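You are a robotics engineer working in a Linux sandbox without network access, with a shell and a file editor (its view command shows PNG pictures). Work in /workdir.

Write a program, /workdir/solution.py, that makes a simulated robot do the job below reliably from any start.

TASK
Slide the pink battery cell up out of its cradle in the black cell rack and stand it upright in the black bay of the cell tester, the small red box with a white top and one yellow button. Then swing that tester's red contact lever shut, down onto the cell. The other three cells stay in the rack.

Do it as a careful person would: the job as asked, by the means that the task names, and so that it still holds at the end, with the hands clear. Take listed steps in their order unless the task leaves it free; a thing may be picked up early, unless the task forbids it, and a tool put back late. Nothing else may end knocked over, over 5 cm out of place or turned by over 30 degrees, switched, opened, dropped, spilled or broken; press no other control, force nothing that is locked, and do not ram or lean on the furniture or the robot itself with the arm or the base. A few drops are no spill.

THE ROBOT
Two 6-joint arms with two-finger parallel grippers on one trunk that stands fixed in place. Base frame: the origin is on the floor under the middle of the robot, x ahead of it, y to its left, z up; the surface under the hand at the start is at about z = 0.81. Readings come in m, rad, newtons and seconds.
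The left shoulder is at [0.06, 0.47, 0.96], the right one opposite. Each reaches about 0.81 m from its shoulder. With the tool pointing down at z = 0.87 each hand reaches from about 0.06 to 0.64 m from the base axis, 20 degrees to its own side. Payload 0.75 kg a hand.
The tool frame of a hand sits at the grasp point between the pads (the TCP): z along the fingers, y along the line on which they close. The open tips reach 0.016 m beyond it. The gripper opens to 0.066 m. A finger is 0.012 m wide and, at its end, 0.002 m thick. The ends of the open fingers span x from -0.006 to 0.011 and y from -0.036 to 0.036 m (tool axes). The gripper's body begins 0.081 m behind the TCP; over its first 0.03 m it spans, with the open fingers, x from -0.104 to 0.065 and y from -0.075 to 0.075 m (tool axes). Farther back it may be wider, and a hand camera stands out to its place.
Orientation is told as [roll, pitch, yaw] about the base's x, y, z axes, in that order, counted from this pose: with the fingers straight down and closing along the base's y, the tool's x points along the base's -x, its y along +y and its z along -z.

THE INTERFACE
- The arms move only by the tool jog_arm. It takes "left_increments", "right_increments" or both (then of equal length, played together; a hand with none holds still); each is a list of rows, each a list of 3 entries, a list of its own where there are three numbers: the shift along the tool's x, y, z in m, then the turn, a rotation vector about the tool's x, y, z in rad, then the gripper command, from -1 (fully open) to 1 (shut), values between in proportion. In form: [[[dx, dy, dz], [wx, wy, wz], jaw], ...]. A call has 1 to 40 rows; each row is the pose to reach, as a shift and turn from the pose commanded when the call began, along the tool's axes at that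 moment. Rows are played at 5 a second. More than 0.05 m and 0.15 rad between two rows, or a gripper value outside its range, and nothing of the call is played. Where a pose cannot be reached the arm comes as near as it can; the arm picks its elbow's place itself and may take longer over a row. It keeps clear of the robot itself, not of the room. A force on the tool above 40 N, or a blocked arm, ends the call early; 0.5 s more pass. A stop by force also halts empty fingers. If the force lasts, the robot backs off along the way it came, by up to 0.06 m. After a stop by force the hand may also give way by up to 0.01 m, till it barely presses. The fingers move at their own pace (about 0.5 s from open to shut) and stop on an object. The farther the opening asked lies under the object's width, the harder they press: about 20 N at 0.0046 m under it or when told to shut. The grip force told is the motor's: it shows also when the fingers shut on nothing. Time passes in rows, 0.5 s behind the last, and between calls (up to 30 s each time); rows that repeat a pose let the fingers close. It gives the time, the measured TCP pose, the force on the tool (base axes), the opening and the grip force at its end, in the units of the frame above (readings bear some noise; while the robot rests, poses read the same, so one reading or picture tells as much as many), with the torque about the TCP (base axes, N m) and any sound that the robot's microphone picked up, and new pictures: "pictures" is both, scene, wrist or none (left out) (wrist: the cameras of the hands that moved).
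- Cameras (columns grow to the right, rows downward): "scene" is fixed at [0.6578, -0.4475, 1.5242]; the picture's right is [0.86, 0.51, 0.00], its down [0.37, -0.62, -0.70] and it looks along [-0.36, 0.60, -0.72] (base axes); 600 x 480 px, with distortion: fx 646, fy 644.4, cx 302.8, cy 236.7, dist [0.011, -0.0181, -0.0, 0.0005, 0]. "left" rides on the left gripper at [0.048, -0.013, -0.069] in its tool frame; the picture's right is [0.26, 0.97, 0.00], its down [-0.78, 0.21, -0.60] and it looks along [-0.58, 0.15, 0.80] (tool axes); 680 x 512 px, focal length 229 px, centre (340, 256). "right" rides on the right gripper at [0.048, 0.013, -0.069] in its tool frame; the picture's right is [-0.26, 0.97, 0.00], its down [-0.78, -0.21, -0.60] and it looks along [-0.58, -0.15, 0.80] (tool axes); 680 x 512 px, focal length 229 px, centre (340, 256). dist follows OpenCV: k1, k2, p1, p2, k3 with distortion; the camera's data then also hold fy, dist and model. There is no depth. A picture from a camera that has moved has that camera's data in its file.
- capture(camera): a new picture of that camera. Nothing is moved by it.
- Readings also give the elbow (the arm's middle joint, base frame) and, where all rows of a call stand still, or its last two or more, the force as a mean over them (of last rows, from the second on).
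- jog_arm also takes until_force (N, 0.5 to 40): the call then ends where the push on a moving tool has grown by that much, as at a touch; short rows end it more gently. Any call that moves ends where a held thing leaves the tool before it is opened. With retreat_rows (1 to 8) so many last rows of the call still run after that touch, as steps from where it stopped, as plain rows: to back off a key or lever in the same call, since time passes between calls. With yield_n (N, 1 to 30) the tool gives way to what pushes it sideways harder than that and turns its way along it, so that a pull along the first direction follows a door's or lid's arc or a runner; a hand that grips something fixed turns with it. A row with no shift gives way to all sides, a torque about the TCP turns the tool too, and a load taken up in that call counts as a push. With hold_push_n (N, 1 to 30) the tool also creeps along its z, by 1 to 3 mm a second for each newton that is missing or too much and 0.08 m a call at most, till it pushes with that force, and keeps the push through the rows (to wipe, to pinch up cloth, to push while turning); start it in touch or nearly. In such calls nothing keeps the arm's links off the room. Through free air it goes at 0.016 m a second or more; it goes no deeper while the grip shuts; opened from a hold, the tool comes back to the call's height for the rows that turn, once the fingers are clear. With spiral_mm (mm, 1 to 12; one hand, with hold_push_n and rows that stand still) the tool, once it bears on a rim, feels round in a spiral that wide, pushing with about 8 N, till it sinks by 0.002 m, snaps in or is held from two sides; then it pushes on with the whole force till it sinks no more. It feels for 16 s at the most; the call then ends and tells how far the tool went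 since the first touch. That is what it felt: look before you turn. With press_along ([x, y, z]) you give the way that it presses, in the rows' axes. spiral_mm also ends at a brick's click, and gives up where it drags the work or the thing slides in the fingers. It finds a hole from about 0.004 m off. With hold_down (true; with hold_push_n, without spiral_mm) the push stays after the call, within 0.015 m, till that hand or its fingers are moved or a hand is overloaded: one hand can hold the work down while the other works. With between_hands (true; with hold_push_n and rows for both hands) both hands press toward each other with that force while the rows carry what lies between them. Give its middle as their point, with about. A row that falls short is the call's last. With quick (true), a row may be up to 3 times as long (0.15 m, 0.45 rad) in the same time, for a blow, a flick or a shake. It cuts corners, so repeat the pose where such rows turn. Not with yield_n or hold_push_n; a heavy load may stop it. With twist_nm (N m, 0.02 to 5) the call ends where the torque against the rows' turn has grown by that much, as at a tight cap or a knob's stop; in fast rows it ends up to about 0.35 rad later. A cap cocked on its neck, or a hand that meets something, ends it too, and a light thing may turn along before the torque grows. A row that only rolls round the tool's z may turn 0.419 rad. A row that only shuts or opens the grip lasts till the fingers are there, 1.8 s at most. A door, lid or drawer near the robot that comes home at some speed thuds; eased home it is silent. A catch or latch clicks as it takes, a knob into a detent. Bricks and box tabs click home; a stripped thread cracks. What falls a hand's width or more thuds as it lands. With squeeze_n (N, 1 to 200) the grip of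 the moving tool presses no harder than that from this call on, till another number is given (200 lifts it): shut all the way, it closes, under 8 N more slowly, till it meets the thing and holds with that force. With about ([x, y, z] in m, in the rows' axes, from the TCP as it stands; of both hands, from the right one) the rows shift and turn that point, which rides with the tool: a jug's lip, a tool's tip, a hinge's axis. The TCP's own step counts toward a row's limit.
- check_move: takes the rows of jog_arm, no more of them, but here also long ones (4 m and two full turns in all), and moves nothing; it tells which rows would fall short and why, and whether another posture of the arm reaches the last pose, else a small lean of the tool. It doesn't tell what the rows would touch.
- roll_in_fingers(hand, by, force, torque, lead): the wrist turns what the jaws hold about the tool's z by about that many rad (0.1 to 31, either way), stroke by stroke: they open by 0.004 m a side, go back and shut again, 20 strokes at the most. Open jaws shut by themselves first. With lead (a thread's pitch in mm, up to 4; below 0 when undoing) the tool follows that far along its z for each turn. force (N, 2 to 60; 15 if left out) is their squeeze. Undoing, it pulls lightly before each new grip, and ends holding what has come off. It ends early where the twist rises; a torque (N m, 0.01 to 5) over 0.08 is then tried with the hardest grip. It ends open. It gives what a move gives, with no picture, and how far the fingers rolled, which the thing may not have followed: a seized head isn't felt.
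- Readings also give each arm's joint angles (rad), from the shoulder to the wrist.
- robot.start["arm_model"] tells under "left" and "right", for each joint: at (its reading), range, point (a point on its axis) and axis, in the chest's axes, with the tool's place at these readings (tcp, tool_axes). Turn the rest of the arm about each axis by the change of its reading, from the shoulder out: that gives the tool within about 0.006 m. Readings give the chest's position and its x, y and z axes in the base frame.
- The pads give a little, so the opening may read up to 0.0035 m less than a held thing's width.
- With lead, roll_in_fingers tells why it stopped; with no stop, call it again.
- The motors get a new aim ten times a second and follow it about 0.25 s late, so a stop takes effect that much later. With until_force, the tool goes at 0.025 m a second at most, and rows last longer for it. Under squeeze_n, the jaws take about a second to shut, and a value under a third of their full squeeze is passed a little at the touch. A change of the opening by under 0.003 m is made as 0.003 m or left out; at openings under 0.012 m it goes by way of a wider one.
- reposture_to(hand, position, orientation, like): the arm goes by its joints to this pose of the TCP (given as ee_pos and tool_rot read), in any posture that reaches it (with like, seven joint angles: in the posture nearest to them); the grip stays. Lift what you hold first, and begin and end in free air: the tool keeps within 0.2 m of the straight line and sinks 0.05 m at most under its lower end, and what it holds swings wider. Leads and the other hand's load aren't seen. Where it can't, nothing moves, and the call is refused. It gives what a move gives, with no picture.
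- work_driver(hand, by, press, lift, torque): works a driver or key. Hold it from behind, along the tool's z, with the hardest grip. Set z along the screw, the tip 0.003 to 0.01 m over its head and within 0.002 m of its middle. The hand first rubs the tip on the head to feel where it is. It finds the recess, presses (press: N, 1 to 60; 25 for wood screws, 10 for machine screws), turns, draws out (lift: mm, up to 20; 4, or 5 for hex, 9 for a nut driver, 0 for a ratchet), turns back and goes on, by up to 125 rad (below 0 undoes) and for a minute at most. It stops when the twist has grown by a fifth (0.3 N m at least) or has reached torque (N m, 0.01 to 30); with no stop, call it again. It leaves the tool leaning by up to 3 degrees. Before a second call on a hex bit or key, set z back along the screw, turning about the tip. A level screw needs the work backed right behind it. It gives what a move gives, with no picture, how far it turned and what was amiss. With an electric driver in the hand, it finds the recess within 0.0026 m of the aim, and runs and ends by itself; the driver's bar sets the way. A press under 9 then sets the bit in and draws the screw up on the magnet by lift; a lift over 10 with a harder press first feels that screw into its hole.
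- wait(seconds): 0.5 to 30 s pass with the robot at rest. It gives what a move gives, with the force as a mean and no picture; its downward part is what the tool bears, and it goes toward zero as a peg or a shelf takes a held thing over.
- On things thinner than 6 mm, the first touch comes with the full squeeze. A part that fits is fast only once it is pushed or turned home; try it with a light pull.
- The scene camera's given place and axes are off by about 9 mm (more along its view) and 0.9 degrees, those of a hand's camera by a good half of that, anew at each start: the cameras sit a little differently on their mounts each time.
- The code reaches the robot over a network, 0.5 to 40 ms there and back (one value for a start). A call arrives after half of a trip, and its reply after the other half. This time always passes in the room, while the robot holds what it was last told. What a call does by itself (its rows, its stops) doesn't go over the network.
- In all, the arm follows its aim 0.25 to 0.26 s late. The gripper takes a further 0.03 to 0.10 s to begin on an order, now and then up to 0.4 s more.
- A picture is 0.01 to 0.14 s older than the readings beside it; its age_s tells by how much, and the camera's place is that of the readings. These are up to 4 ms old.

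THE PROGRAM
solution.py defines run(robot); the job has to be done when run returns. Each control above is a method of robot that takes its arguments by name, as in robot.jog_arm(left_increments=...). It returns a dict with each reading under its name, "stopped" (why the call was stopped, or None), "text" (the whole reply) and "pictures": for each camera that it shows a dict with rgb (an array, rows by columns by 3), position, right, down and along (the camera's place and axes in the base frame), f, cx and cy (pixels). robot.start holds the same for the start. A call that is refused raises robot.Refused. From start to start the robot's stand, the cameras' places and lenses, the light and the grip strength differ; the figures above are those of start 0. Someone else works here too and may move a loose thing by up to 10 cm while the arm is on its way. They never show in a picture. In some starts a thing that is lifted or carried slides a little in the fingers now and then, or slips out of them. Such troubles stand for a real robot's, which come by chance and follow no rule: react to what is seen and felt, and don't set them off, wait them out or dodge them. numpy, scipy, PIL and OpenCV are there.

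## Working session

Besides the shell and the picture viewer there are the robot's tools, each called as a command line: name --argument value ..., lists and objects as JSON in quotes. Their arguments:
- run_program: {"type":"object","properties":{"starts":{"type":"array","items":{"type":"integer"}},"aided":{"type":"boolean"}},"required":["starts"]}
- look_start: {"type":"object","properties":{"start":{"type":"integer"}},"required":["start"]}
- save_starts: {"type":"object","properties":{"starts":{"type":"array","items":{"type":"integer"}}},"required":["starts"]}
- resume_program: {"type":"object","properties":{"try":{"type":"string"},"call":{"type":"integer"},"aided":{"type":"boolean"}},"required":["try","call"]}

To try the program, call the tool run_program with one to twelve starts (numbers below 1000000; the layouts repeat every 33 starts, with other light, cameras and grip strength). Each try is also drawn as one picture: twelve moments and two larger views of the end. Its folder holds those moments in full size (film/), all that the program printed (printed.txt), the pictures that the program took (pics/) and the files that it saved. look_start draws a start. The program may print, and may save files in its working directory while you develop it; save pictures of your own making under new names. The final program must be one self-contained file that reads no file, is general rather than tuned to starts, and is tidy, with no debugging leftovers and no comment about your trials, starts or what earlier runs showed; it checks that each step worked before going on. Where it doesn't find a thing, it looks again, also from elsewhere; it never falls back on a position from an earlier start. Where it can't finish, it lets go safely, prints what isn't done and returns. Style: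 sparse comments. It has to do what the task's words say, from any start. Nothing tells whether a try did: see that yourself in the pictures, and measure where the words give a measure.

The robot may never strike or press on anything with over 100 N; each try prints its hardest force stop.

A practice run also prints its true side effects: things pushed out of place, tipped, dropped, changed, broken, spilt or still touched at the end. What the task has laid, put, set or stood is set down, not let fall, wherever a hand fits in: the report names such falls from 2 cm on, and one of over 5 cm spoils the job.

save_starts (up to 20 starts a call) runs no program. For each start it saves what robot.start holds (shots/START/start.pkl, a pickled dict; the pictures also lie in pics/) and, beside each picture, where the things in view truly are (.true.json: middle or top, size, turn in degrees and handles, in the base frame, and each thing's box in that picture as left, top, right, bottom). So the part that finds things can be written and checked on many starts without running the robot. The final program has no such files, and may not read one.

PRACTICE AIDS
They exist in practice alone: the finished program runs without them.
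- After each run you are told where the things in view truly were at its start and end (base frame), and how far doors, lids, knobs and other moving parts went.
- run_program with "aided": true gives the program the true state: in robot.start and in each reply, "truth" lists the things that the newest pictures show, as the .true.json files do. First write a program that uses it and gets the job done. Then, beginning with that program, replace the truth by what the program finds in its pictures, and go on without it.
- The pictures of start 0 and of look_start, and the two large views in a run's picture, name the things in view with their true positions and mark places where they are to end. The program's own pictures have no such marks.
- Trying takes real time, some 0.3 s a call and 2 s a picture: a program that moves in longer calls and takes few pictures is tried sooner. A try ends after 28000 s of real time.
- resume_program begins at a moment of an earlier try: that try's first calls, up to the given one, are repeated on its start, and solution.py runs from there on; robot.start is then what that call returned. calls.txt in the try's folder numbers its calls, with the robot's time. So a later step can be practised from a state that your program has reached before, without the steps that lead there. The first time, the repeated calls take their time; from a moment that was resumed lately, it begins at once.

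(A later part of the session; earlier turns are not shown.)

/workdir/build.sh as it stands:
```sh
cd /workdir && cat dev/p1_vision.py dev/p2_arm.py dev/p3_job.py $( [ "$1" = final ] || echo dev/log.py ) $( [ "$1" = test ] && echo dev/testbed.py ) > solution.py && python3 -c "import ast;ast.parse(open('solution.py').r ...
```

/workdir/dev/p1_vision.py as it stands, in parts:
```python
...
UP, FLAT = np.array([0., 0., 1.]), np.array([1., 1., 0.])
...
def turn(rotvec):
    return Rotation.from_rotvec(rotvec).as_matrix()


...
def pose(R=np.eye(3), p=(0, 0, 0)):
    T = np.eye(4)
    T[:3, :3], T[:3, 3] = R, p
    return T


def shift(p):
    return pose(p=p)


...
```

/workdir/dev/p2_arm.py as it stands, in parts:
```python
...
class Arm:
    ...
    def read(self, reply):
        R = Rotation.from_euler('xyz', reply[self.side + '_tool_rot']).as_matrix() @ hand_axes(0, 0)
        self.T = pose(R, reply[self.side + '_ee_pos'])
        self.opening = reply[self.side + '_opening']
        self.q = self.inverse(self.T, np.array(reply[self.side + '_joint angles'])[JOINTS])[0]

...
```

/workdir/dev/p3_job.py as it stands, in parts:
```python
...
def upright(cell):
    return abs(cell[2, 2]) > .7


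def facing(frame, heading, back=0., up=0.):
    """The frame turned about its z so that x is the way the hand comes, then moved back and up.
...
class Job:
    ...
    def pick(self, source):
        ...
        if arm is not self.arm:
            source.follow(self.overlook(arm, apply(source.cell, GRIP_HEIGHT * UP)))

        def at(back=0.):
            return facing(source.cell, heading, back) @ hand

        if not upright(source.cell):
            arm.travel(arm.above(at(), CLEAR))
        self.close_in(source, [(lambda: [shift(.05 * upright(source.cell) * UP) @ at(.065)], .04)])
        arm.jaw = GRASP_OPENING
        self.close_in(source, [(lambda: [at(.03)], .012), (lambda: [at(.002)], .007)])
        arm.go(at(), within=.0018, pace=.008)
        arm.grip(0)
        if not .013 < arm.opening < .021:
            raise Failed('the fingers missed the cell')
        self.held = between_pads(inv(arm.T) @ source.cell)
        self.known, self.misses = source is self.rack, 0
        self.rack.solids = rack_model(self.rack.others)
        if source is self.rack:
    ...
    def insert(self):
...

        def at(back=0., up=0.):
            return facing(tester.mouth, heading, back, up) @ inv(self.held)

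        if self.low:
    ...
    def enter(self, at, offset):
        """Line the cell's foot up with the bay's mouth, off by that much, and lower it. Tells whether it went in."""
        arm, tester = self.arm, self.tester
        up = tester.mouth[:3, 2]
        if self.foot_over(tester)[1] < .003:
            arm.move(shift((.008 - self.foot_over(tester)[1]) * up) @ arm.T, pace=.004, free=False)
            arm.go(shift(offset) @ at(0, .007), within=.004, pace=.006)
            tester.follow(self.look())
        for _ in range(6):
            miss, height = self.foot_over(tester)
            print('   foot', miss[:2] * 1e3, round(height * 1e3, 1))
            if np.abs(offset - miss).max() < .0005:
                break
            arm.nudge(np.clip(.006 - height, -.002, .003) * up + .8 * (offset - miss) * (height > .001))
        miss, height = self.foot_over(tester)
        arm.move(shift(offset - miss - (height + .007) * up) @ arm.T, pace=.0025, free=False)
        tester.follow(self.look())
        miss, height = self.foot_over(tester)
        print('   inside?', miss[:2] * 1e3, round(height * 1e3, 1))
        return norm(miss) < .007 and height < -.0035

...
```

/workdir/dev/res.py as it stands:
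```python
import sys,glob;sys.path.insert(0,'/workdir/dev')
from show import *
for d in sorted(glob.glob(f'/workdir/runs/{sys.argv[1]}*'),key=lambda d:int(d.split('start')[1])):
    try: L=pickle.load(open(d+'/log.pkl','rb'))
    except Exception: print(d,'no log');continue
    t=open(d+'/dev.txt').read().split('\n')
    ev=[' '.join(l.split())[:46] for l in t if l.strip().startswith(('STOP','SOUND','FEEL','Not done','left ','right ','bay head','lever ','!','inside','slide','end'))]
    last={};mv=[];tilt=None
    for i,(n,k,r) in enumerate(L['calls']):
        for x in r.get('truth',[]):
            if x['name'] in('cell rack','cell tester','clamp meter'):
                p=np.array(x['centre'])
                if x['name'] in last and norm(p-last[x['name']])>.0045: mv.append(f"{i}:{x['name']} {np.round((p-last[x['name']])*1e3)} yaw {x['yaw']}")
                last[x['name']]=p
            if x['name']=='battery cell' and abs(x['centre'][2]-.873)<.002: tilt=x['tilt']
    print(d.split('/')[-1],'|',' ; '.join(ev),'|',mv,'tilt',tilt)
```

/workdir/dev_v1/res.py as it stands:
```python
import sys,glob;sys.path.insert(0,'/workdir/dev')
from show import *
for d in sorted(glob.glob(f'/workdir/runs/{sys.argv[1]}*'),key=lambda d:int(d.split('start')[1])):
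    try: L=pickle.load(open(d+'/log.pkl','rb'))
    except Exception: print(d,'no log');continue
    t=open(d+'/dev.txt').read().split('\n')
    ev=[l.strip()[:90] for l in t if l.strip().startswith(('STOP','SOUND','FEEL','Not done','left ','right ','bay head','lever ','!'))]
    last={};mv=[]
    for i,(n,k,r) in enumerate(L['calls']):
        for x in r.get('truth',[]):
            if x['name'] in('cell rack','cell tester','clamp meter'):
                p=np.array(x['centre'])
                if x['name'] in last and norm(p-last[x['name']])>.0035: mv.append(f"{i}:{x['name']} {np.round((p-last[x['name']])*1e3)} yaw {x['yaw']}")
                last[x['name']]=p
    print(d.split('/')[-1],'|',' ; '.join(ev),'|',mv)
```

View /tmp/s.png

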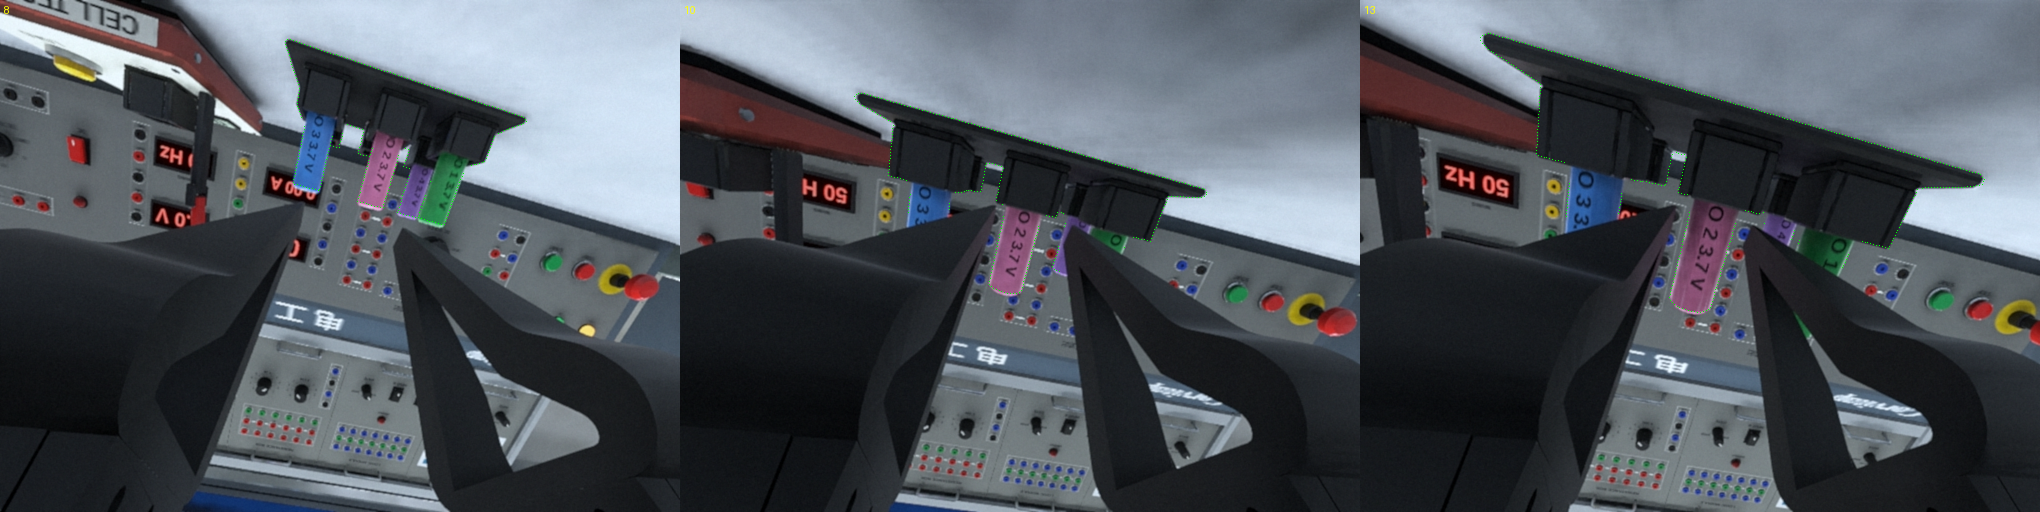

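```bash
cd /workdir && python3 - <<'E'
s=open('dev/p3_job.py').read()
def rep(a,b):
    global s
    assert s.count(a)==1,a
    s=s.replace(a,b)
rep('''        def at(back=0.):
            return facing(source.cell, heading, back) @ hand
''','''        def at(back=0., up=0.):
            return facing(source.cell, heading, back, up * upright(source.cell)) @ hand
''')
rep("[(lambda: [shift(.05 * upright(source.cell) * UP) @ at(.065)], .04)]","[(lambda: [at(.065, .05)], .04)]")
rep("[(lambda: [at(.03)], .012), (lambda: [at(.002)], .007)]","[(lambda: [at(.03, .005)], .012), (lambda: [at(.002, .003)], .007)]")
rep("(height + .007) * up) @ arm.T, pace=.0025","(height + .008) * up) @ arm.T, pace=.0025")
open('dev/p3_job.py','w').write(s)
E
cp dev/testbed.py dev/testbed_drop.py
cat > dev/testbed.py <<'E'


# ---- development test-bed: wrong depth of the held cell
_pads = between_pads
def between_pads(cell):
    st = TAP.start
    rng = np.random.default_rng(int(abs(st['left_ee_pos'][0] * 1e4 + st['right_ee_pos'][1] * 1e5)))
    bias = rng.choice([-1, 1]) * rng.uniform(.002, .0045)
    print('! bias %.1f' % (bias * 1e3))
    return _pads(cell) @ shift([bias, 0, 0])
E
sh build.sh test
```

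```text
(no output)
```

run_program --starts '[23,24,36,37,35]' --aided true

```text
start 23: the program ran to its end; ended at 82 s after 63 calls; force stops 0; side effects: none; picture: runs/020_start23/film.png
truly, at the start (base frame, m): battery cell middle [0.522, 0.13, 0.849], turned -90.0 degrees; cell tester bay top [0.535, -0.022, 0.841], turned -90.0 degrees; cell tester bay contact lever middle [0.535, 0.009, 0.93], turned to 95.0 degrees (shut 0.0, open 95.0); battery cell middle [0.522, 0.084, 0.849], turned -90.0 degrees; battery cell middle [0.522, 0.176, 0.849], turned -90.0 degrees; cell tester test button middle [0.54, -0.082, 0.843], slid to -0.0 (shut 0.0, open 0.003); cell rack middle [0.55, 0.13, 0.823], turned -90.0 degrees; battery cell middle [0.578, 0.176, 0.849], turned -90.0 degrees; clamp meter second range knob middle [0.525, -0.315, 0.854], turned to 0.0 degrees (shut 0.0, open 150.0); clamp meter middle [0.526, -0.317, 0.827], turned -168.0 degrees; cell tester middle [0.57, -0.05, 0.862], turned -90.0 degrees; second clamp meter jaw trigger middle [0.56, -0.361, 0.827], turned to -0.0 degrees (shut 0.0, open 28.0); second power console direct current switch middle [0.695, -0.24, 0.91], turned to -7.0 degrees (shut -7.0, open 7.0); second power console voltage knob middle [0.691, 0.27, 0.925], turned to -0.0 degrees (shut 0.0, open 228.0); second desk right drawer middle [0.482, -0.29, 0.691], slid to 0.0 (shut 0.0, open 0.32); second power console direct voltage knob middle [0.691, -0.34, 0.93], turned to 0.0 degrees (shut 0.0, open 240.0)
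truly, at the end (base frame, m): battery cell middle [0.534, -0.02, 0.873], turned -96.0 degrees; cell tester bay top [0.535, -0.021, 0.841], turned -91.0 degrees; cell tester bay contact lever middle [0.535, -0.013, 0.91], turned to 0.7 degrees (shut 0.0, open 95.0); clamp meter second range knob middle [0.525, -0.315, 0.854], turned to 0.0 degrees (shut 0.0, open 150.0); clamp meter middle [0.526, -0.317, 0.827], turned -168.0 degrees; second clamp meter jaw trigger middle [0.56, -0.361, 0.827], turned to -0.0 degrees (shut 0.0, open 28.0); battery cell middle [0.521, 0.176, 0.849], turned -90.0 degrees; second power console direct voltage knob middle [0.691, -0.34, 0.93], turned to 0.0 degrees (shut 0.0, open 240.0); battery cell middle [0.577, 0.176, 0.849], turned -90.0 degrees; second power console voltage knob middle [0.691, 0.27, 0.925], turned to -0.0 degrees (shut 0.0, open 228.0); second desk right drawer middle [0.482, -0.29, 0.691], slid to 0.0 (shut 0.0, open 0.32); battery cell middle [0.52, 0.084, 0.849], turned -90.0 degrees; cell rack middle [0.549, 0.13, 0.823], turned -90.0 degrees; second power console direct current switch middle [0.695, -0.24, 0.91], turned to -7.0 degrees (shut -7.0, open 7.0); cell tester test button middle [0.539, -0.081, 0.843], slid to -0.0 (shut 0.0, open 0.003); second logic module first input switch middle [0.734, 0.382, 1.23], turned to -7.0 degrees (shut -7.0, open 7.0)
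truly, parts that move: cell tester bay contact lever turns from 0 (shut) to 95 (open) degrees: 95 at the start, 0.6 to 95 on the way, 0.7 at the end; cell tester test button slides from 0 (shut) to 3 (open) mm: -0 at the start, -0 to -0 on the way, -0 at the end; clamp meter second range knob turns from 0 (shut) to 150 (open) degrees: 0 at the start, 0 to 0 on the way, 0 at the end; second clamp meter jaw trigger turns from 0 (shut) to 28 (open) degrees: -0 at the start, -0 to -0 on the way, -0 at the end; second power console direct current switch turns from -7 (shut) to 7 (open) degrees: -7 at the start, -7 to -7 on the way, -7 at the end; second power console voltage knob turns from 0 (shut) to 228 (open) degrees: -0 at the start, -0 to -0 on the way, -0 at the end; second desk right drawer slides from 0 (shut) to 320 (open) mm: 0 at the start, 0 to 0 on the way, 0 at the end; second power console direct voltage knob turns from 0 (shut) to 240 (open) degrees: 0 at the start, 0 to 0 on the way, 0 at the end
! bias -2.5
 Done: the pink cell stands in the bay and the lever is shut.

start 24: the program ran to its end; ended at 98 s after 78 calls; force stops 0; side effects: none; picture: runs/020_start24/film.png
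truly, at the start (base frame, m): battery cell middle [0.522, 0.13, 0.849], turned -90.0 degrees; cell tester bay top [0.535, -0.022, 0.841], turned -90.0 degrees; cell tester bay contact lever middle [0.535, 0.009, 0.93], turned to 95.0 degrees (shut 0.0, open 95.0); battery cell middle [0.522, 0.176, 0.849], turned -90.0 degrees; battery cell middle [0.522, 0.084, 0.849], turned -90.0 degrees; battery cell middle [0.578, 0.176, 0.849], turned -90.0 degrees; cell rack middle [0.55, 0.13, 0.823], turned -90.0 degrees; cell tester test button middle [0.54, -0.082, 0.843], slid to -0.0 (shut 0.0, open 0.003); cell tester middle [0.57, -0.05, 0.862], turned -90.0 degrees; clamp meter second range knob middle [0.525, -0.315, 0.854], turned to 0.0 degrees (shut 0.0, open 150.0); second power console voltage knob middle [0.691, 0.27, 0.925], turned to -0.0 degrees (shut 0.0, open 228.0); clamp meter middle [0.526, -0.317, 0.827], turned -168.0 degrees; second desk left drawer middle [0.482, 0.31, 0.691], slid to 0.0 (shut 0.0, open 0.32)
truly, at the end (base frame, m): battery cell middle [0.534, -0.023, 0.873], turned -85.0 degrees; cell tester bay top [0.535, -0.022, 0.841], turned -90.0 degrees; cell tester bay contact lever middle [0.535, -0.015, 0.911], turned to 0.9 degrees (shut 0.0, open 95.0); clamp meter second range knob middle [0.525, -0.315, 0.854], turned to 0.0 degrees (shut 0.0, open 150.0); clamp meter middle [0.526, -0.317, 0.827], turned -168.0 degrees; second clamp meter jaw trigger middle [0.56, -0.361, 0.827], turned to -0.0 degrees (shut 0.0, open 28.0); battery cell middle [0.522, 0.177, 0.849], turned -90.0 degrees; second power console direct voltage knob middle [0.691, -0.34, 0.93], turned to 0.0 degrees (shut 0.0, open 240.0); battery cell middle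 [0.578, 0.177, 0.849], turned -90.0 degrees; second power console voltage knob middle [0.691, 0.27, 0.925], turned to -0.0 degrees (shut 0.0, open 228.0); second desk right drawer middle [0.482, -0.29, 0.691], slid to 0.0 (shut 0.0, open 0.32); battery cell middle [0.522, 0.085, 0.849], turned -90.0 degrees; cell rack middle [0.55, 0.131, 0.823], turned -90.0 degrees; second power console direct current switch middle [0.695, -0.24, 0.91], turned to -7.0 degrees (shut -7.0, open 7.0); cell tester test button middle [0.54, -0.082, 0.843], slid to -0.0 (shut 0.0, open 0.003); second logic module first input switch middle [0.734, 0.382, 1.23], turned to -7.0 degrees (shut -7.0, open 7.0)
truly, parts that move: cell tester bay contact lever turns from 0 (shut) to 95 (open) degrees: 95 at the start, 0.7 to 95 on the way, 0.9 at the end; cell tester test button slides from 0 (shut) to 3 (open) mm: -0 at the start, -0 to -0 on the way, -0 at the end; clamp meter second range knob turns from 0 (shut) to 150 (open) degrees: 0 at the start, 0 to 0 on the way, 0 at the end; second power console voltage knob turns from 0 (shut) to 228 (open) degrees: -0 at the start, -0 to -0 on the way, -0 at the end; second desk left drawer slides from 0 (shut) to 320 (open) mm: 0 at the start, 0 to 0 on the way, 0 at the end; second clamp meter jaw trigger turns from 0 (shut) to 28 (open) degrees: -0 at the start, -0 to -0 on the way, -0 at the end; second power console direct voltage knob turns from 0 (shut) to 240 (open) degrees: 0 at the start, 0 to 0 on the way, 0 at the end; second desk right drawer slides from 0 (shut) to 320 (open) mm: 0 at the start, 0 to 0 on the way, 0 at the end
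! bias 3.4
 Done: the pink cell stands in the bay and the lever is shut.

start 36: the program ran to its end; ended at 78 s after 61 calls; force stops 0; side effects: none; picture: runs/020_start36/film.png
truly, at the start (base frame, m): battery cell middle [0.522, 0.08, 0.849], turned -90.0 degrees; cell tester bay top [0.535, -0.072, 0.841], turned -90.0 degrees; cell tester bay contact lever middle [0.535, -0.041, 0.93], turned to 95.0 degrees (shut 0.0, open 95.0); cell tester test button middle [0.54, -0.132, 0.843], slid to -0.0 (shut 0.0, open 0.003); battery cell middle [0.522, 0.034, 0.849], turned -90.0 degrees; cell tester middle [0.57, -0.1, 0.862], turned -90.0 degrees; clamp meter second range knob middle [0.525, -0.365, 0.854], turned to 0.0 degrees (shut 0.0, open 150.0); clamp meter middle [0.526, -0.367, 0.827], turned -168.0 degrees; battery cell middle [0.522, 0.126, 0.849], turned -90.0 degrees; cell rack middle [0.55, 0.08, 0.823], turned -90.0 degrees; second power console emergency stop button middle [0.67, 0.535, 0.89], slid to 0.0 (shut 0.0, open 0.008); second clamp meter jaw trigger middle [0.56, -0.411, 0.827], turned to -0.0 degrees (shut 0.0, open 28.0); battery cell middle [0.578, 0.126, 0.849], turned -90.0 degrees; second power console direct current switch middle [0.695, -0.29, 0.91], turned to -7.0 degrees (shut -7.0, open 7.0); second desk right drawer middle [0.482, -0.34, 0.691], slid to 0.0 (shut 0.0, open 0.32); second signal generator waveform knob middle [0.73, 0.513, 1.23], turned to -0.0 degrees (shut 0.0, open 100.0)
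truly, at the end (base frame, m): battery cell middle [0.534, -0.073, 0.873], turned -94.0 degrees; cell tester bay top [0.535, -0.072, 0.841], turned -90.0 degrees; cell tester bay contact lever middle [0.535, -0.065, 0.91], turned to 0.7 degrees (shut 0.0, open 95.0); clamp meter second range knob middle [0.525, -0.365, 0.854], turned to 0.0 degrees (shut 0.0, open 150.0); clamp meter middle [0.526, -0.367, 0.827], turned -168.0 degrees; second clamp meter jaw trigger middle [0.56, -0.411, 0.827], turned to -0.0 degrees (shut 0.0, open 28.0); second power console direct voltage knob middle [0.691, -0.39, 0.93], turned to 0.0 degrees (shut 0.0, open 240.0); cell tester test button middle [0.54, -0.132, 0.843], slid to -0.0 (shut 0.0, open 0.003); second power console emergency stop button middle [0.67, 0.535, 0.89], slid to 0.0 (shut 0.0, open 0.008); second desk right drawer middle [0.482, -0.34, 0.691], slid to 0.0 (shut 0.0, open 0.32); second power console direct current switch middle [0.695, -0.29, 0.91], turned to -7.0 degrees (shut -7.0, open 7.0); second signal generator waveform knob middle [0.73, 0.513, 1.23], turned to -0.0 degrees (shut 0.0, open 100.0)
truly, parts that move: cell tester bay contact lever turns from 0 (shut) to 95 (open) degrees: 95 at the start, 0.7 to 95 on the way, 0.7 at the end; cell tester test button slides from 0 (shut) to 3 (open) mm: -0 at the start, -0 to -0 on the way, -0 at the end; clamp meter second range knob turns from 0 (shut) to 150 (open) degrees: 0 at the start, 0 to 0 on the way, 0 at the end; second power console emergency stop button slides from 0 (shut) to 8 (open) mm: 0 at the start, 0 to 0 on the way, 0 at the end; second clamp meter jaw trigger turns from 0 (shut) to 28 (open) degrees: -0 at the start, -0 to -0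 on the way, -0 at the end; second power console direct current switch turns from -7 (shut) to 7 (open) degrees: -7 at the start, -7 to -7 on the way, -7 at the end; second desk right drawer slides from 0 (shut) to 320 (open) mm: 0 at the start, 0 to 0 on the way, 0 at the end; second signal generator waveform knob turns from 0 (shut) to 100 (open) degrees: -0 at the start, -0 to -0 on the way, -0 at the end
! bias 2.3
 Done: the pink cell stands in the bay and the lever is shut.

start 37: the program ran to its end; ended at 128 s after 97 calls; force stops 0; side effects: none; picture: runs/020_start37/film.png
truly, at the start (base frame, m): battery cell middle [0.522, 0.18, 0.849], turned -90.0 degrees; cell tester bay top [0.535, 0.028, 0.841], turned -90.0 degrees; cell tester bay contact lever middle [0.535, 0.059, 0.93], turned to 95.0 degrees (shut 0.0, open 95.0); battery cell middle [0.522, 0.134, 0.849], turned -90.0 degrees; battery cell middle [0.522, 0.226, 0.849], turned -90.0 degrees; clamp meter second range knob middle [0.525, -0.265, 0.854], turned to 0.0 degrees (shut 0.0, open 150.0); clamp meter middle [0.526, -0.267, 0.827], turned -168.0 degrees; cell tester test button middle [0.54, -0.032, 0.843], slid to -0.0 (shut 0.0, open 0.003); cell rack middle [0.55, 0.18, 0.823], turned -90.0 degrees; battery cell middle [0.578, 0.226, 0.849], turned -90.0 degrees; cell tester middle [0.57, 0.0, 0.862], turned -90.0 degrees; second clamp meter jaw trigger middle [0.56, -0.311, 0.827], turned to -0.0 degrees (shut 0.0, open 28.0); second power console direct current switch middle [0.695, -0.19, 0.91], turned to -7.0 degrees (shut -7.0, open 7.0); second desk right drawer middle [0.482, -0.24, 0.691], slid to 0.0 (shut 0.0, open 0.32); second power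 console direct voltage knob middle [0.691, -0.29, 0.93], turned to 0.0 degrees (shut 0.0, open 240.0); second power console voltage knob middle [0.691, 0.32, 0.925], turned to -0.0 degrees (shut 0.0, open 228.0)
truly, at the end (base frame, m): battery cell middle [0.534, 0.027, 0.873], turned -80.0 degrees; cell tester bay top [0.535, 0.028, 0.841], turned -90.0 degrees; cell tester bay contact lever middle [0.535, 0.035, 0.911], turned to 0.9 degrees (shut 0.0, open 95.0); clamp meter second range knob middle [0.525, -0.265, 0.854], turned to 0.0 degrees (shut 0.0, open 150.0); battery cell middle [0.522, 0.227, 0.849], turned -90.0 degrees; clamp meter middle [0.526, -0.267, 0.827], turned -168.0 degrees; second clamp meter jaw trigger middle [0.56, -0.311, 0.827], turned to -0.0 degrees (shut 0.0, open 28.0); battery cell middle [0.578, 0.227, 0.849], turned -90.0 degrees; battery cell middle [0.522, 0.135, 0.849], turned -90.0 degrees; cell rack middle [0.55, 0.181, 0.823], turned -90.0 degrees; second power console voltage knob middle [0.691, 0.32, 0.925], turned to -0.0 degrees (shut 0.0, open 228.0); second power console direct voltage knob middle [0.691, -0.29, 0.93], turned to 0.0 degrees (shut 0.0, open 240.0); second desk right drawer middle [0.482, -0.24, 0.691], slid to 0.0 (shut 0.0, open 0.32); second power console start button middle [0.695, 0.512, 0.89], slid to -0.0 (shut 0.0, open 0.003)
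truly, parts that move: cell tester bay contact lever turns from 0 (shut) to 95 (open) degrees: 95 at the start, 0.9 to 95 on the way, 0.9 at the end; clamp meter second range knob turns from 0 (shut) to 150 (open) degrees: 0 at the start, 0 to 0 on the way, 0 at the end; cell tester test button slides from 0 (shut) to 3 (open) mm: -0 at the start, -0 to -0 on the way, -0 at the end; second clamp meter jaw trigger turns from 0 (shut) to 28 (open) degrees: -0 at the start, -0 to -0 on the way, -0 at the end; second power console direct current switch turns from -7 (shut) to 7 (open) degrees: -7 at the start, -7 to -7 on the way, -7 at the end; second desk right drawer slides from 0 (shut) to 320 (open) mm: 0 at the start, 0 to 0 on the way, 0 at the end; second power console direct voltage knob turns from 0 (shut) to 240 (open) degrees: 0 at the start, 0 to 0 on the way, 0 at the end; second power console voltage knob turns from 0 (shut) to 228 (open) degrees: -0 at the start, -0 to -0 on the way, -0 at the end
! bias 4.2
 ! the cell slid in the fingers
 ! bias 4.2
 Done: the pink cell stands in the bay and the lever is shut.

start 35: the program ran to its end; ended at 92 s after 66 calls; force stops 0; side effects: none; picture: runs/020_start35/film.png
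truly, at the start (base frame, m): battery cell middle [0.522, 0.13, 0.849], turned -90.0 degrees; cell tester bay top [0.535, -0.022, 0.841], turned -90.0 degrees; cell tester bay contact lever middle [0.535, 0.009, 0.93], turned to 95.0 degrees (shut 0.0, open 95.0); battery cell middle [0.522, 0.176, 0.849], turned -90.0 degrees; battery cell middle [0.522, 0.084, 0.849], turned -90.0 degrees; battery cell middle [0.578, 0.176, 0.849], turned -90.0 degrees; cell rack middle [0.55, 0.13, 0.823], turned -90.0 degrees; cell tester test button middle [0.54, -0.082, 0.843], slid to -0.0 (shut 0.0, open 0.003); cell tester middle [0.57, -0.05, 0.862], turned -90.0 degrees; clamp meter second range knob middle [0.525, -0.315, 0.854], turned to 0.0 degrees (shut 0.0, open 150.0); second power console voltage knob middle [0.691, 0.27, 0.925], turned to -0.0 degrees (shut 0.0, open 228.0); clamp meter middle [0.526, -0.317, 0.827], turned -168.0 degrees; second desk left drawer middle [0.482, 0.31, 0.691], slid to 0.0 (shut 0.0, open 0.32)
truly, at the end (base frame, m): battery cell middle [0.534, -0.023, 0.873], turned -98.0 degrees; cell tester bay top [0.535, -0.022, 0.841], turned -90.0 degrees; cell tester bay contact lever middle [0.535, -0.015, 0.91], turned to 0.7 degrees (shut 0.0, open 95.0); clamp meter second range knob middle [0.525, -0.315, 0.854], turned to 0.0 degrees (shut 0.0, open 150.0); clamp meter middle [0.526, -0.317, 0.827], turned -168.0 degrees; second clamp meter jaw trigger middle [0.56, -0.361, 0.827], turned to -0.0 degrees (shut 0.0, open 28.0); battery cell middle [0.522, 0.177, 0.849], turned -90.0 degrees; battery cell middle [0.578, 0.177, 0.849], turned -90.0 degrees; second power console direct voltage knob middle [0.691, -0.34, 0.93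], turned to 0.0 degrees (shut 0.0, open 240.0); second power console voltage knob middle [0.691, 0.27, 0.925], turned to -0.0 degrees (shut 0.0, open 228.0); battery cell middle [0.522, 0.085, 0.849], turned -90.0 degrees; second desk right drawer middle [0.482, -0.29, 0.691], slid to 0.0 (shut 0.0, open 0.32); cell rack middle [0.55, 0.131, 0.823], turned -90.0 degrees; second power console direct current switch middle [0.695, -0.24, 0.91], turned to -7.0 degrees (shut -7.0, open 7.0); cell tester test button middle [0.54, -0.082, 0.843], slid to -0.0 (shut 0.0, open 0.003)
truly, parts that move: cell tester bay contact lever turns from 0 (shut) to 95 (open) degrees: 95 at the start, 0.7 to 95 on the way, 0.7 at the end; cell tester test button slides from 0 (shut) to 3 (open) mm: -0 at the start, -0 to -0 on the way, -0 at the end; clamp meter second range knob turns from 0 (shut) to 150 (open) degrees: 0 at the start, 0 to 0 on the way, 0 at the end; second power console voltage knob turns from 0 (shut) to 228 (open) degrees: -0 at the start, -0 to -0 on the way, -0 at the end; second desk left drawer slides from 0 (shut) to 320 (open) mm: 0 at the start, 0 to 0 on the way, 0 at the end; second power console emergency stop button slides from 0 (shut) to 8 (open) mm: 0 at the start, 0 to 0 on the way, 0 at the end; second power console direct current switch turns from -7 (shut) to 7 (open) degrees: -7 at the start, -7 to -7 on the way, -7 at the end; second resistance box hundreds knob turns from 0 (shut) to 270 (open) degrees: 270 at the start, 270 to 270 on the way, 270 at the end
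! bias 2.8
 Done: the pink cell stands in the bay and the lever is shut.
```

```bash
cd /workdir && python3 dev/res.py 020 | cut -c1-520; sed -n 12,34p runs/020_start37/dev.txt; sed -n 20,90p runs/020_start24/dev.txt | grep -v fit
```

```text
020_start23 | left 0 70 ; ! bias -2.5 ; bay heading -4 1.3 ; inside? [ 1.5 -0.6] -1.1 ; inside? [ 1.1 -0.2] -0.5 ; inside? [-2.1 1.3] -8.3 ; lever left -16 66 0.3 ; lever angle 2 | [] tilt 0
020_start24 | left 0 70 ; ! bias 3.4 ; bay heading -4 0.8 ; inside? [ 1.9 -2.3] 1.3 ; inside? [ 0.4 -0.8] 1.7 ; inside? [-0.2 -1.1] 1.7 ; inside? [1.8 1. ] -7.7 ; lever left -12 66 0.2 ; lever angle 2 | [] tilt 0
020_start35 | left 0 70 ; ! bias 2.8 ; bay heading -8 0.6 ; inside? [ 1.5 -2. ] 1.4 ; inside? [ 1.1 -0.7] 1.1 ; inside? [-0.8 -1.8] 1.3 ; inside? [ 2.2 -0.5] -6.2 ; lever left -16 66 0.2 ; lever angle 2 | [] tilt 0
020_start36 | right 16 70 ; ! bias 2.3 ; bay heading 8 0.0 ; inside? [0.9 0.6] 1.6 ; inside? [0.8 0.4] 1.2 ; inside? [-0.7 1. ] -0.0 ; inside? [1.8 0.5] -7.8 ; lever right 8 62 0.0 ; lever angle 2 | [] tilt 0
020_start37 | left 0 70 ; ! bias 4.2 ; slide 16 -19.2 ; ! the cell slid in the fingers ; left 0 70 ; ! bias 4.2 ; bay heading 4 0.1 ; inside? [ 1. -2.5] 2.3 ; inside? [ 1.8 -2.7] 2.1 ; inside? [-0.8 -1.5] 2.0 ; inside? [ 2.1 -0.3] -6.8 ; lever left 0 62 0.0 ; lever angle 2 | [] tilt 0
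12 fit 15 0.77 [-0.  -2.9  0.1] [-0.1 -0.1  0.3]
13 move l [524.9 201.4 855.6] err [ 0.8  0.4 -1.6] 0.5 deg F [-8.4, 10.6, 7.5] q 1.96 0.83
! bias 4.2
15 move l [525.6 204.4 885.5] err [-1.  -0.2 -0.8] 0.2 deg F [9.5, -12.1, -12.6] q 1.98 0.81
slide 16 -19.2
16 fit 13 0.78 [-1.1 -1.6 -0.9] [-0.2  0.3 -0.7]
17 move l [524.6 204.2 872.5] err [-0.1 -0.6  3. ] 0.2 deg F [-8.1, 6.9, 7.6] q 1.98 0.82
! the cell slid in the fingers
19 move l [468.2 204.8 894.2] err [-0.4  1.1  1.4] 0.6 deg F [11.7, -10.5, -10.0] q 2.15 0.91
20 move l [444.  221.3 990. ] err [-1.3  1.1  1.9] 0.8 deg F [9.8, -12.1, -5.6] q 2.20 0.85
21 move l [ 320.  380. 1070.] err [-1.7  2.9  3.2] 0.8 deg F [1.9, -2.8, -11.4] q 2.10 1.19
23 move l [ 413.5  188.9 1003.2] err [-1.2 -0.4 -3.6] 1.0 deg F [-9.9, 12.5, -2.4] q 1.85 0.84
24 fit 13 0.95 [15.  21.2 -8.2] [-3.6  2.7  5.8]
left 0 70
25 move l [445.9 194.6 897.1] err [-0.4 -1.9 -3.1] 0.5 deg F [3.0, -2.2, 7.0] q 2.15 0.86
26 fit 15 0.89 [16.2 12.5 11.4] [-1.3 -2.2 -0.1]
27 move l [491.9 207.2 857.7] err [-0.8 -3.2 -1.2] 0.7 deg F [-10.3, 8.3, 8.0] q 2.07 0.87
28 fit 15 0.88 [ 3.  -1.6  2.9] [-0.2 -0.4 -0.5]
29 move l [522.6 206.2 858. ] err [-1.5 -1.1 -1.2] 0.7 deg F [-11.5, 8.9, 6.6] q 1.99 0.83
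30 fit 15 0.78 [ 0.2 -2.7  0.6] [ 0.2 -0.2  1.1]
31 move l [525.  202.7 855.7] err [-0.2  0.  -1.6] 0.4 deg F [-8.9, 10.6, 7.0] q 1.97 0.83
! bias 4.2
33 move l [524.8 205.4 885.6] err [-0.2 -0.2 -2. ] 0.2 deg F [11.0, -11.3, -11.9] q 1.99 0.80
18 near [-2.6 -0.1 -0.3] [-1.8 -0.2]
19 move l [529.1 -11.3 905.1] err [-0.2  0.5 -2.8] 0.2 deg F [-12.7, 19.2, 4.4] q 1.09 0.88
20 move l [529.1 -11.3 905.1] err [-0.1  0.6 -2.8] 0.5 deg F [-0.1, 1.8, -6.5] q 1.09 0.88
21 move l [529.1 -11.3 905.1] err [-0.3  0.8 -3.2] 0.5 deg F [7.7, -12.2, -6.7] q 1.09 0.88
22 near [-1.3 -0.1 -0.6] [-2.6  0.3]
23 move l [528.9 -10.4 907.2] err [-0.3  1.4 -6.3] 0.7 deg F [7.1, -10.5, -9.2] q 1.09 0.88
24 move l [529.5 -13.1 906.2] err [ 1.5 -1.2  5.1] 0.7 deg F [-5.8, 8.8, -2.3] q 1.07 0.88
25 move l [529.5 -13.1 906.2] err [-0.5  1.2 -3.3] 0.1 deg F [1.3, -2.6, 4.9] q 1.09 0.88
26 near [-0.9 -0.3 -0.5] [-4.1  0.1]
   foot [-0.3  1.3] 3.9
   foot [-0.4  1.3] 3.7
   foot [-0.6  1.6] 3.0
   foot [-0.2  0.5] 6.3
30 move l [529.5 -13.8 891.1] err [ 1.5 -1.9  9.5] 0.9 deg F [-3.5, 3.7, 5.0] q 1.07 0.87
   inside? [ 1.9 -2.3] 1.3
32 move l [531.1 -15.6 907.3] err [-0.2 -0.  -3.7] 0.6 deg F [7.8, -11.9, -8.8] q 1.06 0.87
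33 move l [529.4 -13.2 906.4] err [-0.4  1.8 -5.4] 0.7 deg F [15.2, -22.3, -9.0] q 1.09 0.88
34 move l [529.4 -13.2 906.4] err [ 0.8  0.5 -1.4] 0.2 deg F [0.2, 0.7, -7.2] q 1.08 0.88
35 near [-0.6 -0.2 -0.8] [-3.8  0.4]
   foot [0.6 0.4] 6.6
   foot [0.5 0.2] 6.8
   foot [ 0.3 -0.1] 6.9
38 move l [529.4 -13.3 890.4] err [-0.1 -0.7 10.2] 0.8 deg F [-5.5, 8.7, 9.3] q 1.09 0.87
   inside? [ 0.4 -0.8] 1.7
40 move l [529.4 -13.9 906.9] err [-0.7  0.6 -6. ] 0.8 deg F [0.7, 0.8, -9.3] q 1.09 0.88
41 move l [527.5 -13.  906. ] err [-1.4  1.2 -5.3] 0.5 deg F [10.8, -14.6, -9.4] q 1.09 0.88
42 move l [527.5 -13.  906. ] err [-0.4 -1.3  0.4] 0.2 deg F [1.6, -4.1, -8.7] q 1.09 0.88
43 near [-0.6 -0.3 -0.3] [-3.7  0.1]
   foot [-2.3 -1.2] 7.1
   foot [-1.5 -0.6] 7.0
   foot [-1.5 -0.6] 7.0
   foot [-1.2 -0.9] 8.4
   foot [-1.4 -0.3] 6.9
   foot [-1.2  0.3] 6.4
50 move l [527.1 -12.9 891.3] err [ 1.8 -0.9  9.5] 0.7 deg F [-6.0, 10.0, 5.9] q 1.10 0.87
   inside? [-0.2 -1.1] 1.7
52 move l [529.  -13.7 907.1] err [-0.1 -0.1 -0.9] 0.2 deg F [2.8, -3.0, -8.8] q 1.09 0.87
53 move l [531.6 -13.3 906.2] err [-0.1 -0.1  3.7] 0.1 deg F [-11.2, 21.0, 3.6] q 1.07 0.88
54 near [-0.8 -0.2 -0.3] [-3.6  0.3]
   foot [ 2.6 -0.2] 11.2
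   foot [ 2.6 -0.1] 10.0
   foot [ 2.7 -0.3] 8.6
   foot [ 2.9 -0.3] 6.7
   foot [ 3.1 -0.5] 7.3
   foot [ 3.1 -0.1] 6.4
61 move l [530.5 -13.5 890.6] err [0.3 1.6 0.9] 0.1 deg F [0.7, 1.2, 3.9] q 1.08 0.88
   inside? [1.8 1. ] -7.7
63 move l [530.6 -12.2 876.2] err [ 0.3 -0.8  2.7] 0.5 deg F [-11.2, 17.3, 5.5] q 1.08 0.87
66 move l [486.   -9.8 885.4] err [ 1.2  1.2 -0.6] 0.3 deg F [10.6, -20.1, -8.6] q 1.26 0.93
lever left -12 66 0.2
68 move l [479.7  49.5 927. ] err [-1.9  1.   0.9] 0.1 deg F [7.7, -15.5, -7.1] q 1.65 0.70
70 move l [531.4  39.3 947.8] err [ 0.  -0.3  1.7] 0.3 deg F [-12.2, 14.6, 2.4] q 1.43 0.63
71 move l [533.3 -17.1 925.6] err [2.5 1.4 1.8] 0.3 deg F [-10.7, 17.4, 3.8] q 1.14 0.71
73 move l [484.5  -6.5 937.7] err [ 0.4 -0.1 -1.8] 0.4 deg F [11.4, -18.9, -6.1] q 1.36 0.75
lever angle 2
Done: the pink cell stands in the bay and the lever is shut.
76 move l [431.5   5.2 960.6] err [ 0.6  1.9 -0.3] 0.4 deg F [9.5, -16.8, -5.9] q 1.54 0.83
77 move l [426.5  14.  990. ] err [0.5 0.2 0.4] 0.3 deg F [8.2, -15.8, -5.3] q 1.55 0.84
```

```bash
cd /workdir && cp dev/testbed.py dev/testbed_bias.py
cat > dev/testbed.py <<'E'


# ---- development test-bed: things are not where they were last seen
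def _rng():
    global RNG
    if 'RNG' not in globals():
        st = TAP.start
        RNG = np.random.default_rng(int(abs(st['left_ee_pos'][0] * 1e4 + st['right_ee_pos'][1] * 1e5)))
    return RNG

_close_in = Job.close_in
def close_in(self, thing, stages):
    key = (sys._getframe(1).f_code.co_name)
    done = self.__dict__.setdefault('done', set())
    if key not in done:
        done.add(key)
        r = _rng()
        a = r.uniform(-1.9, 1.9) + np.pi
        d = r.uniform(.02, .1 if key != 'shut_lever' else .04) * np.array([np.cos(a), np.sin(a), 0])
        thing.T = shift(d) @ thing.T @ pose(turn(r.uniform(-.25, .25) * UP))
        print('! fake move', key, np.round(d * 1e3))
    return _close_in(self, thing, stages)
Job.close_in = close_in
E
cp dev/testbed.py dev/testbed_move.py; sh build.sh test
```

```text
(no output)
```

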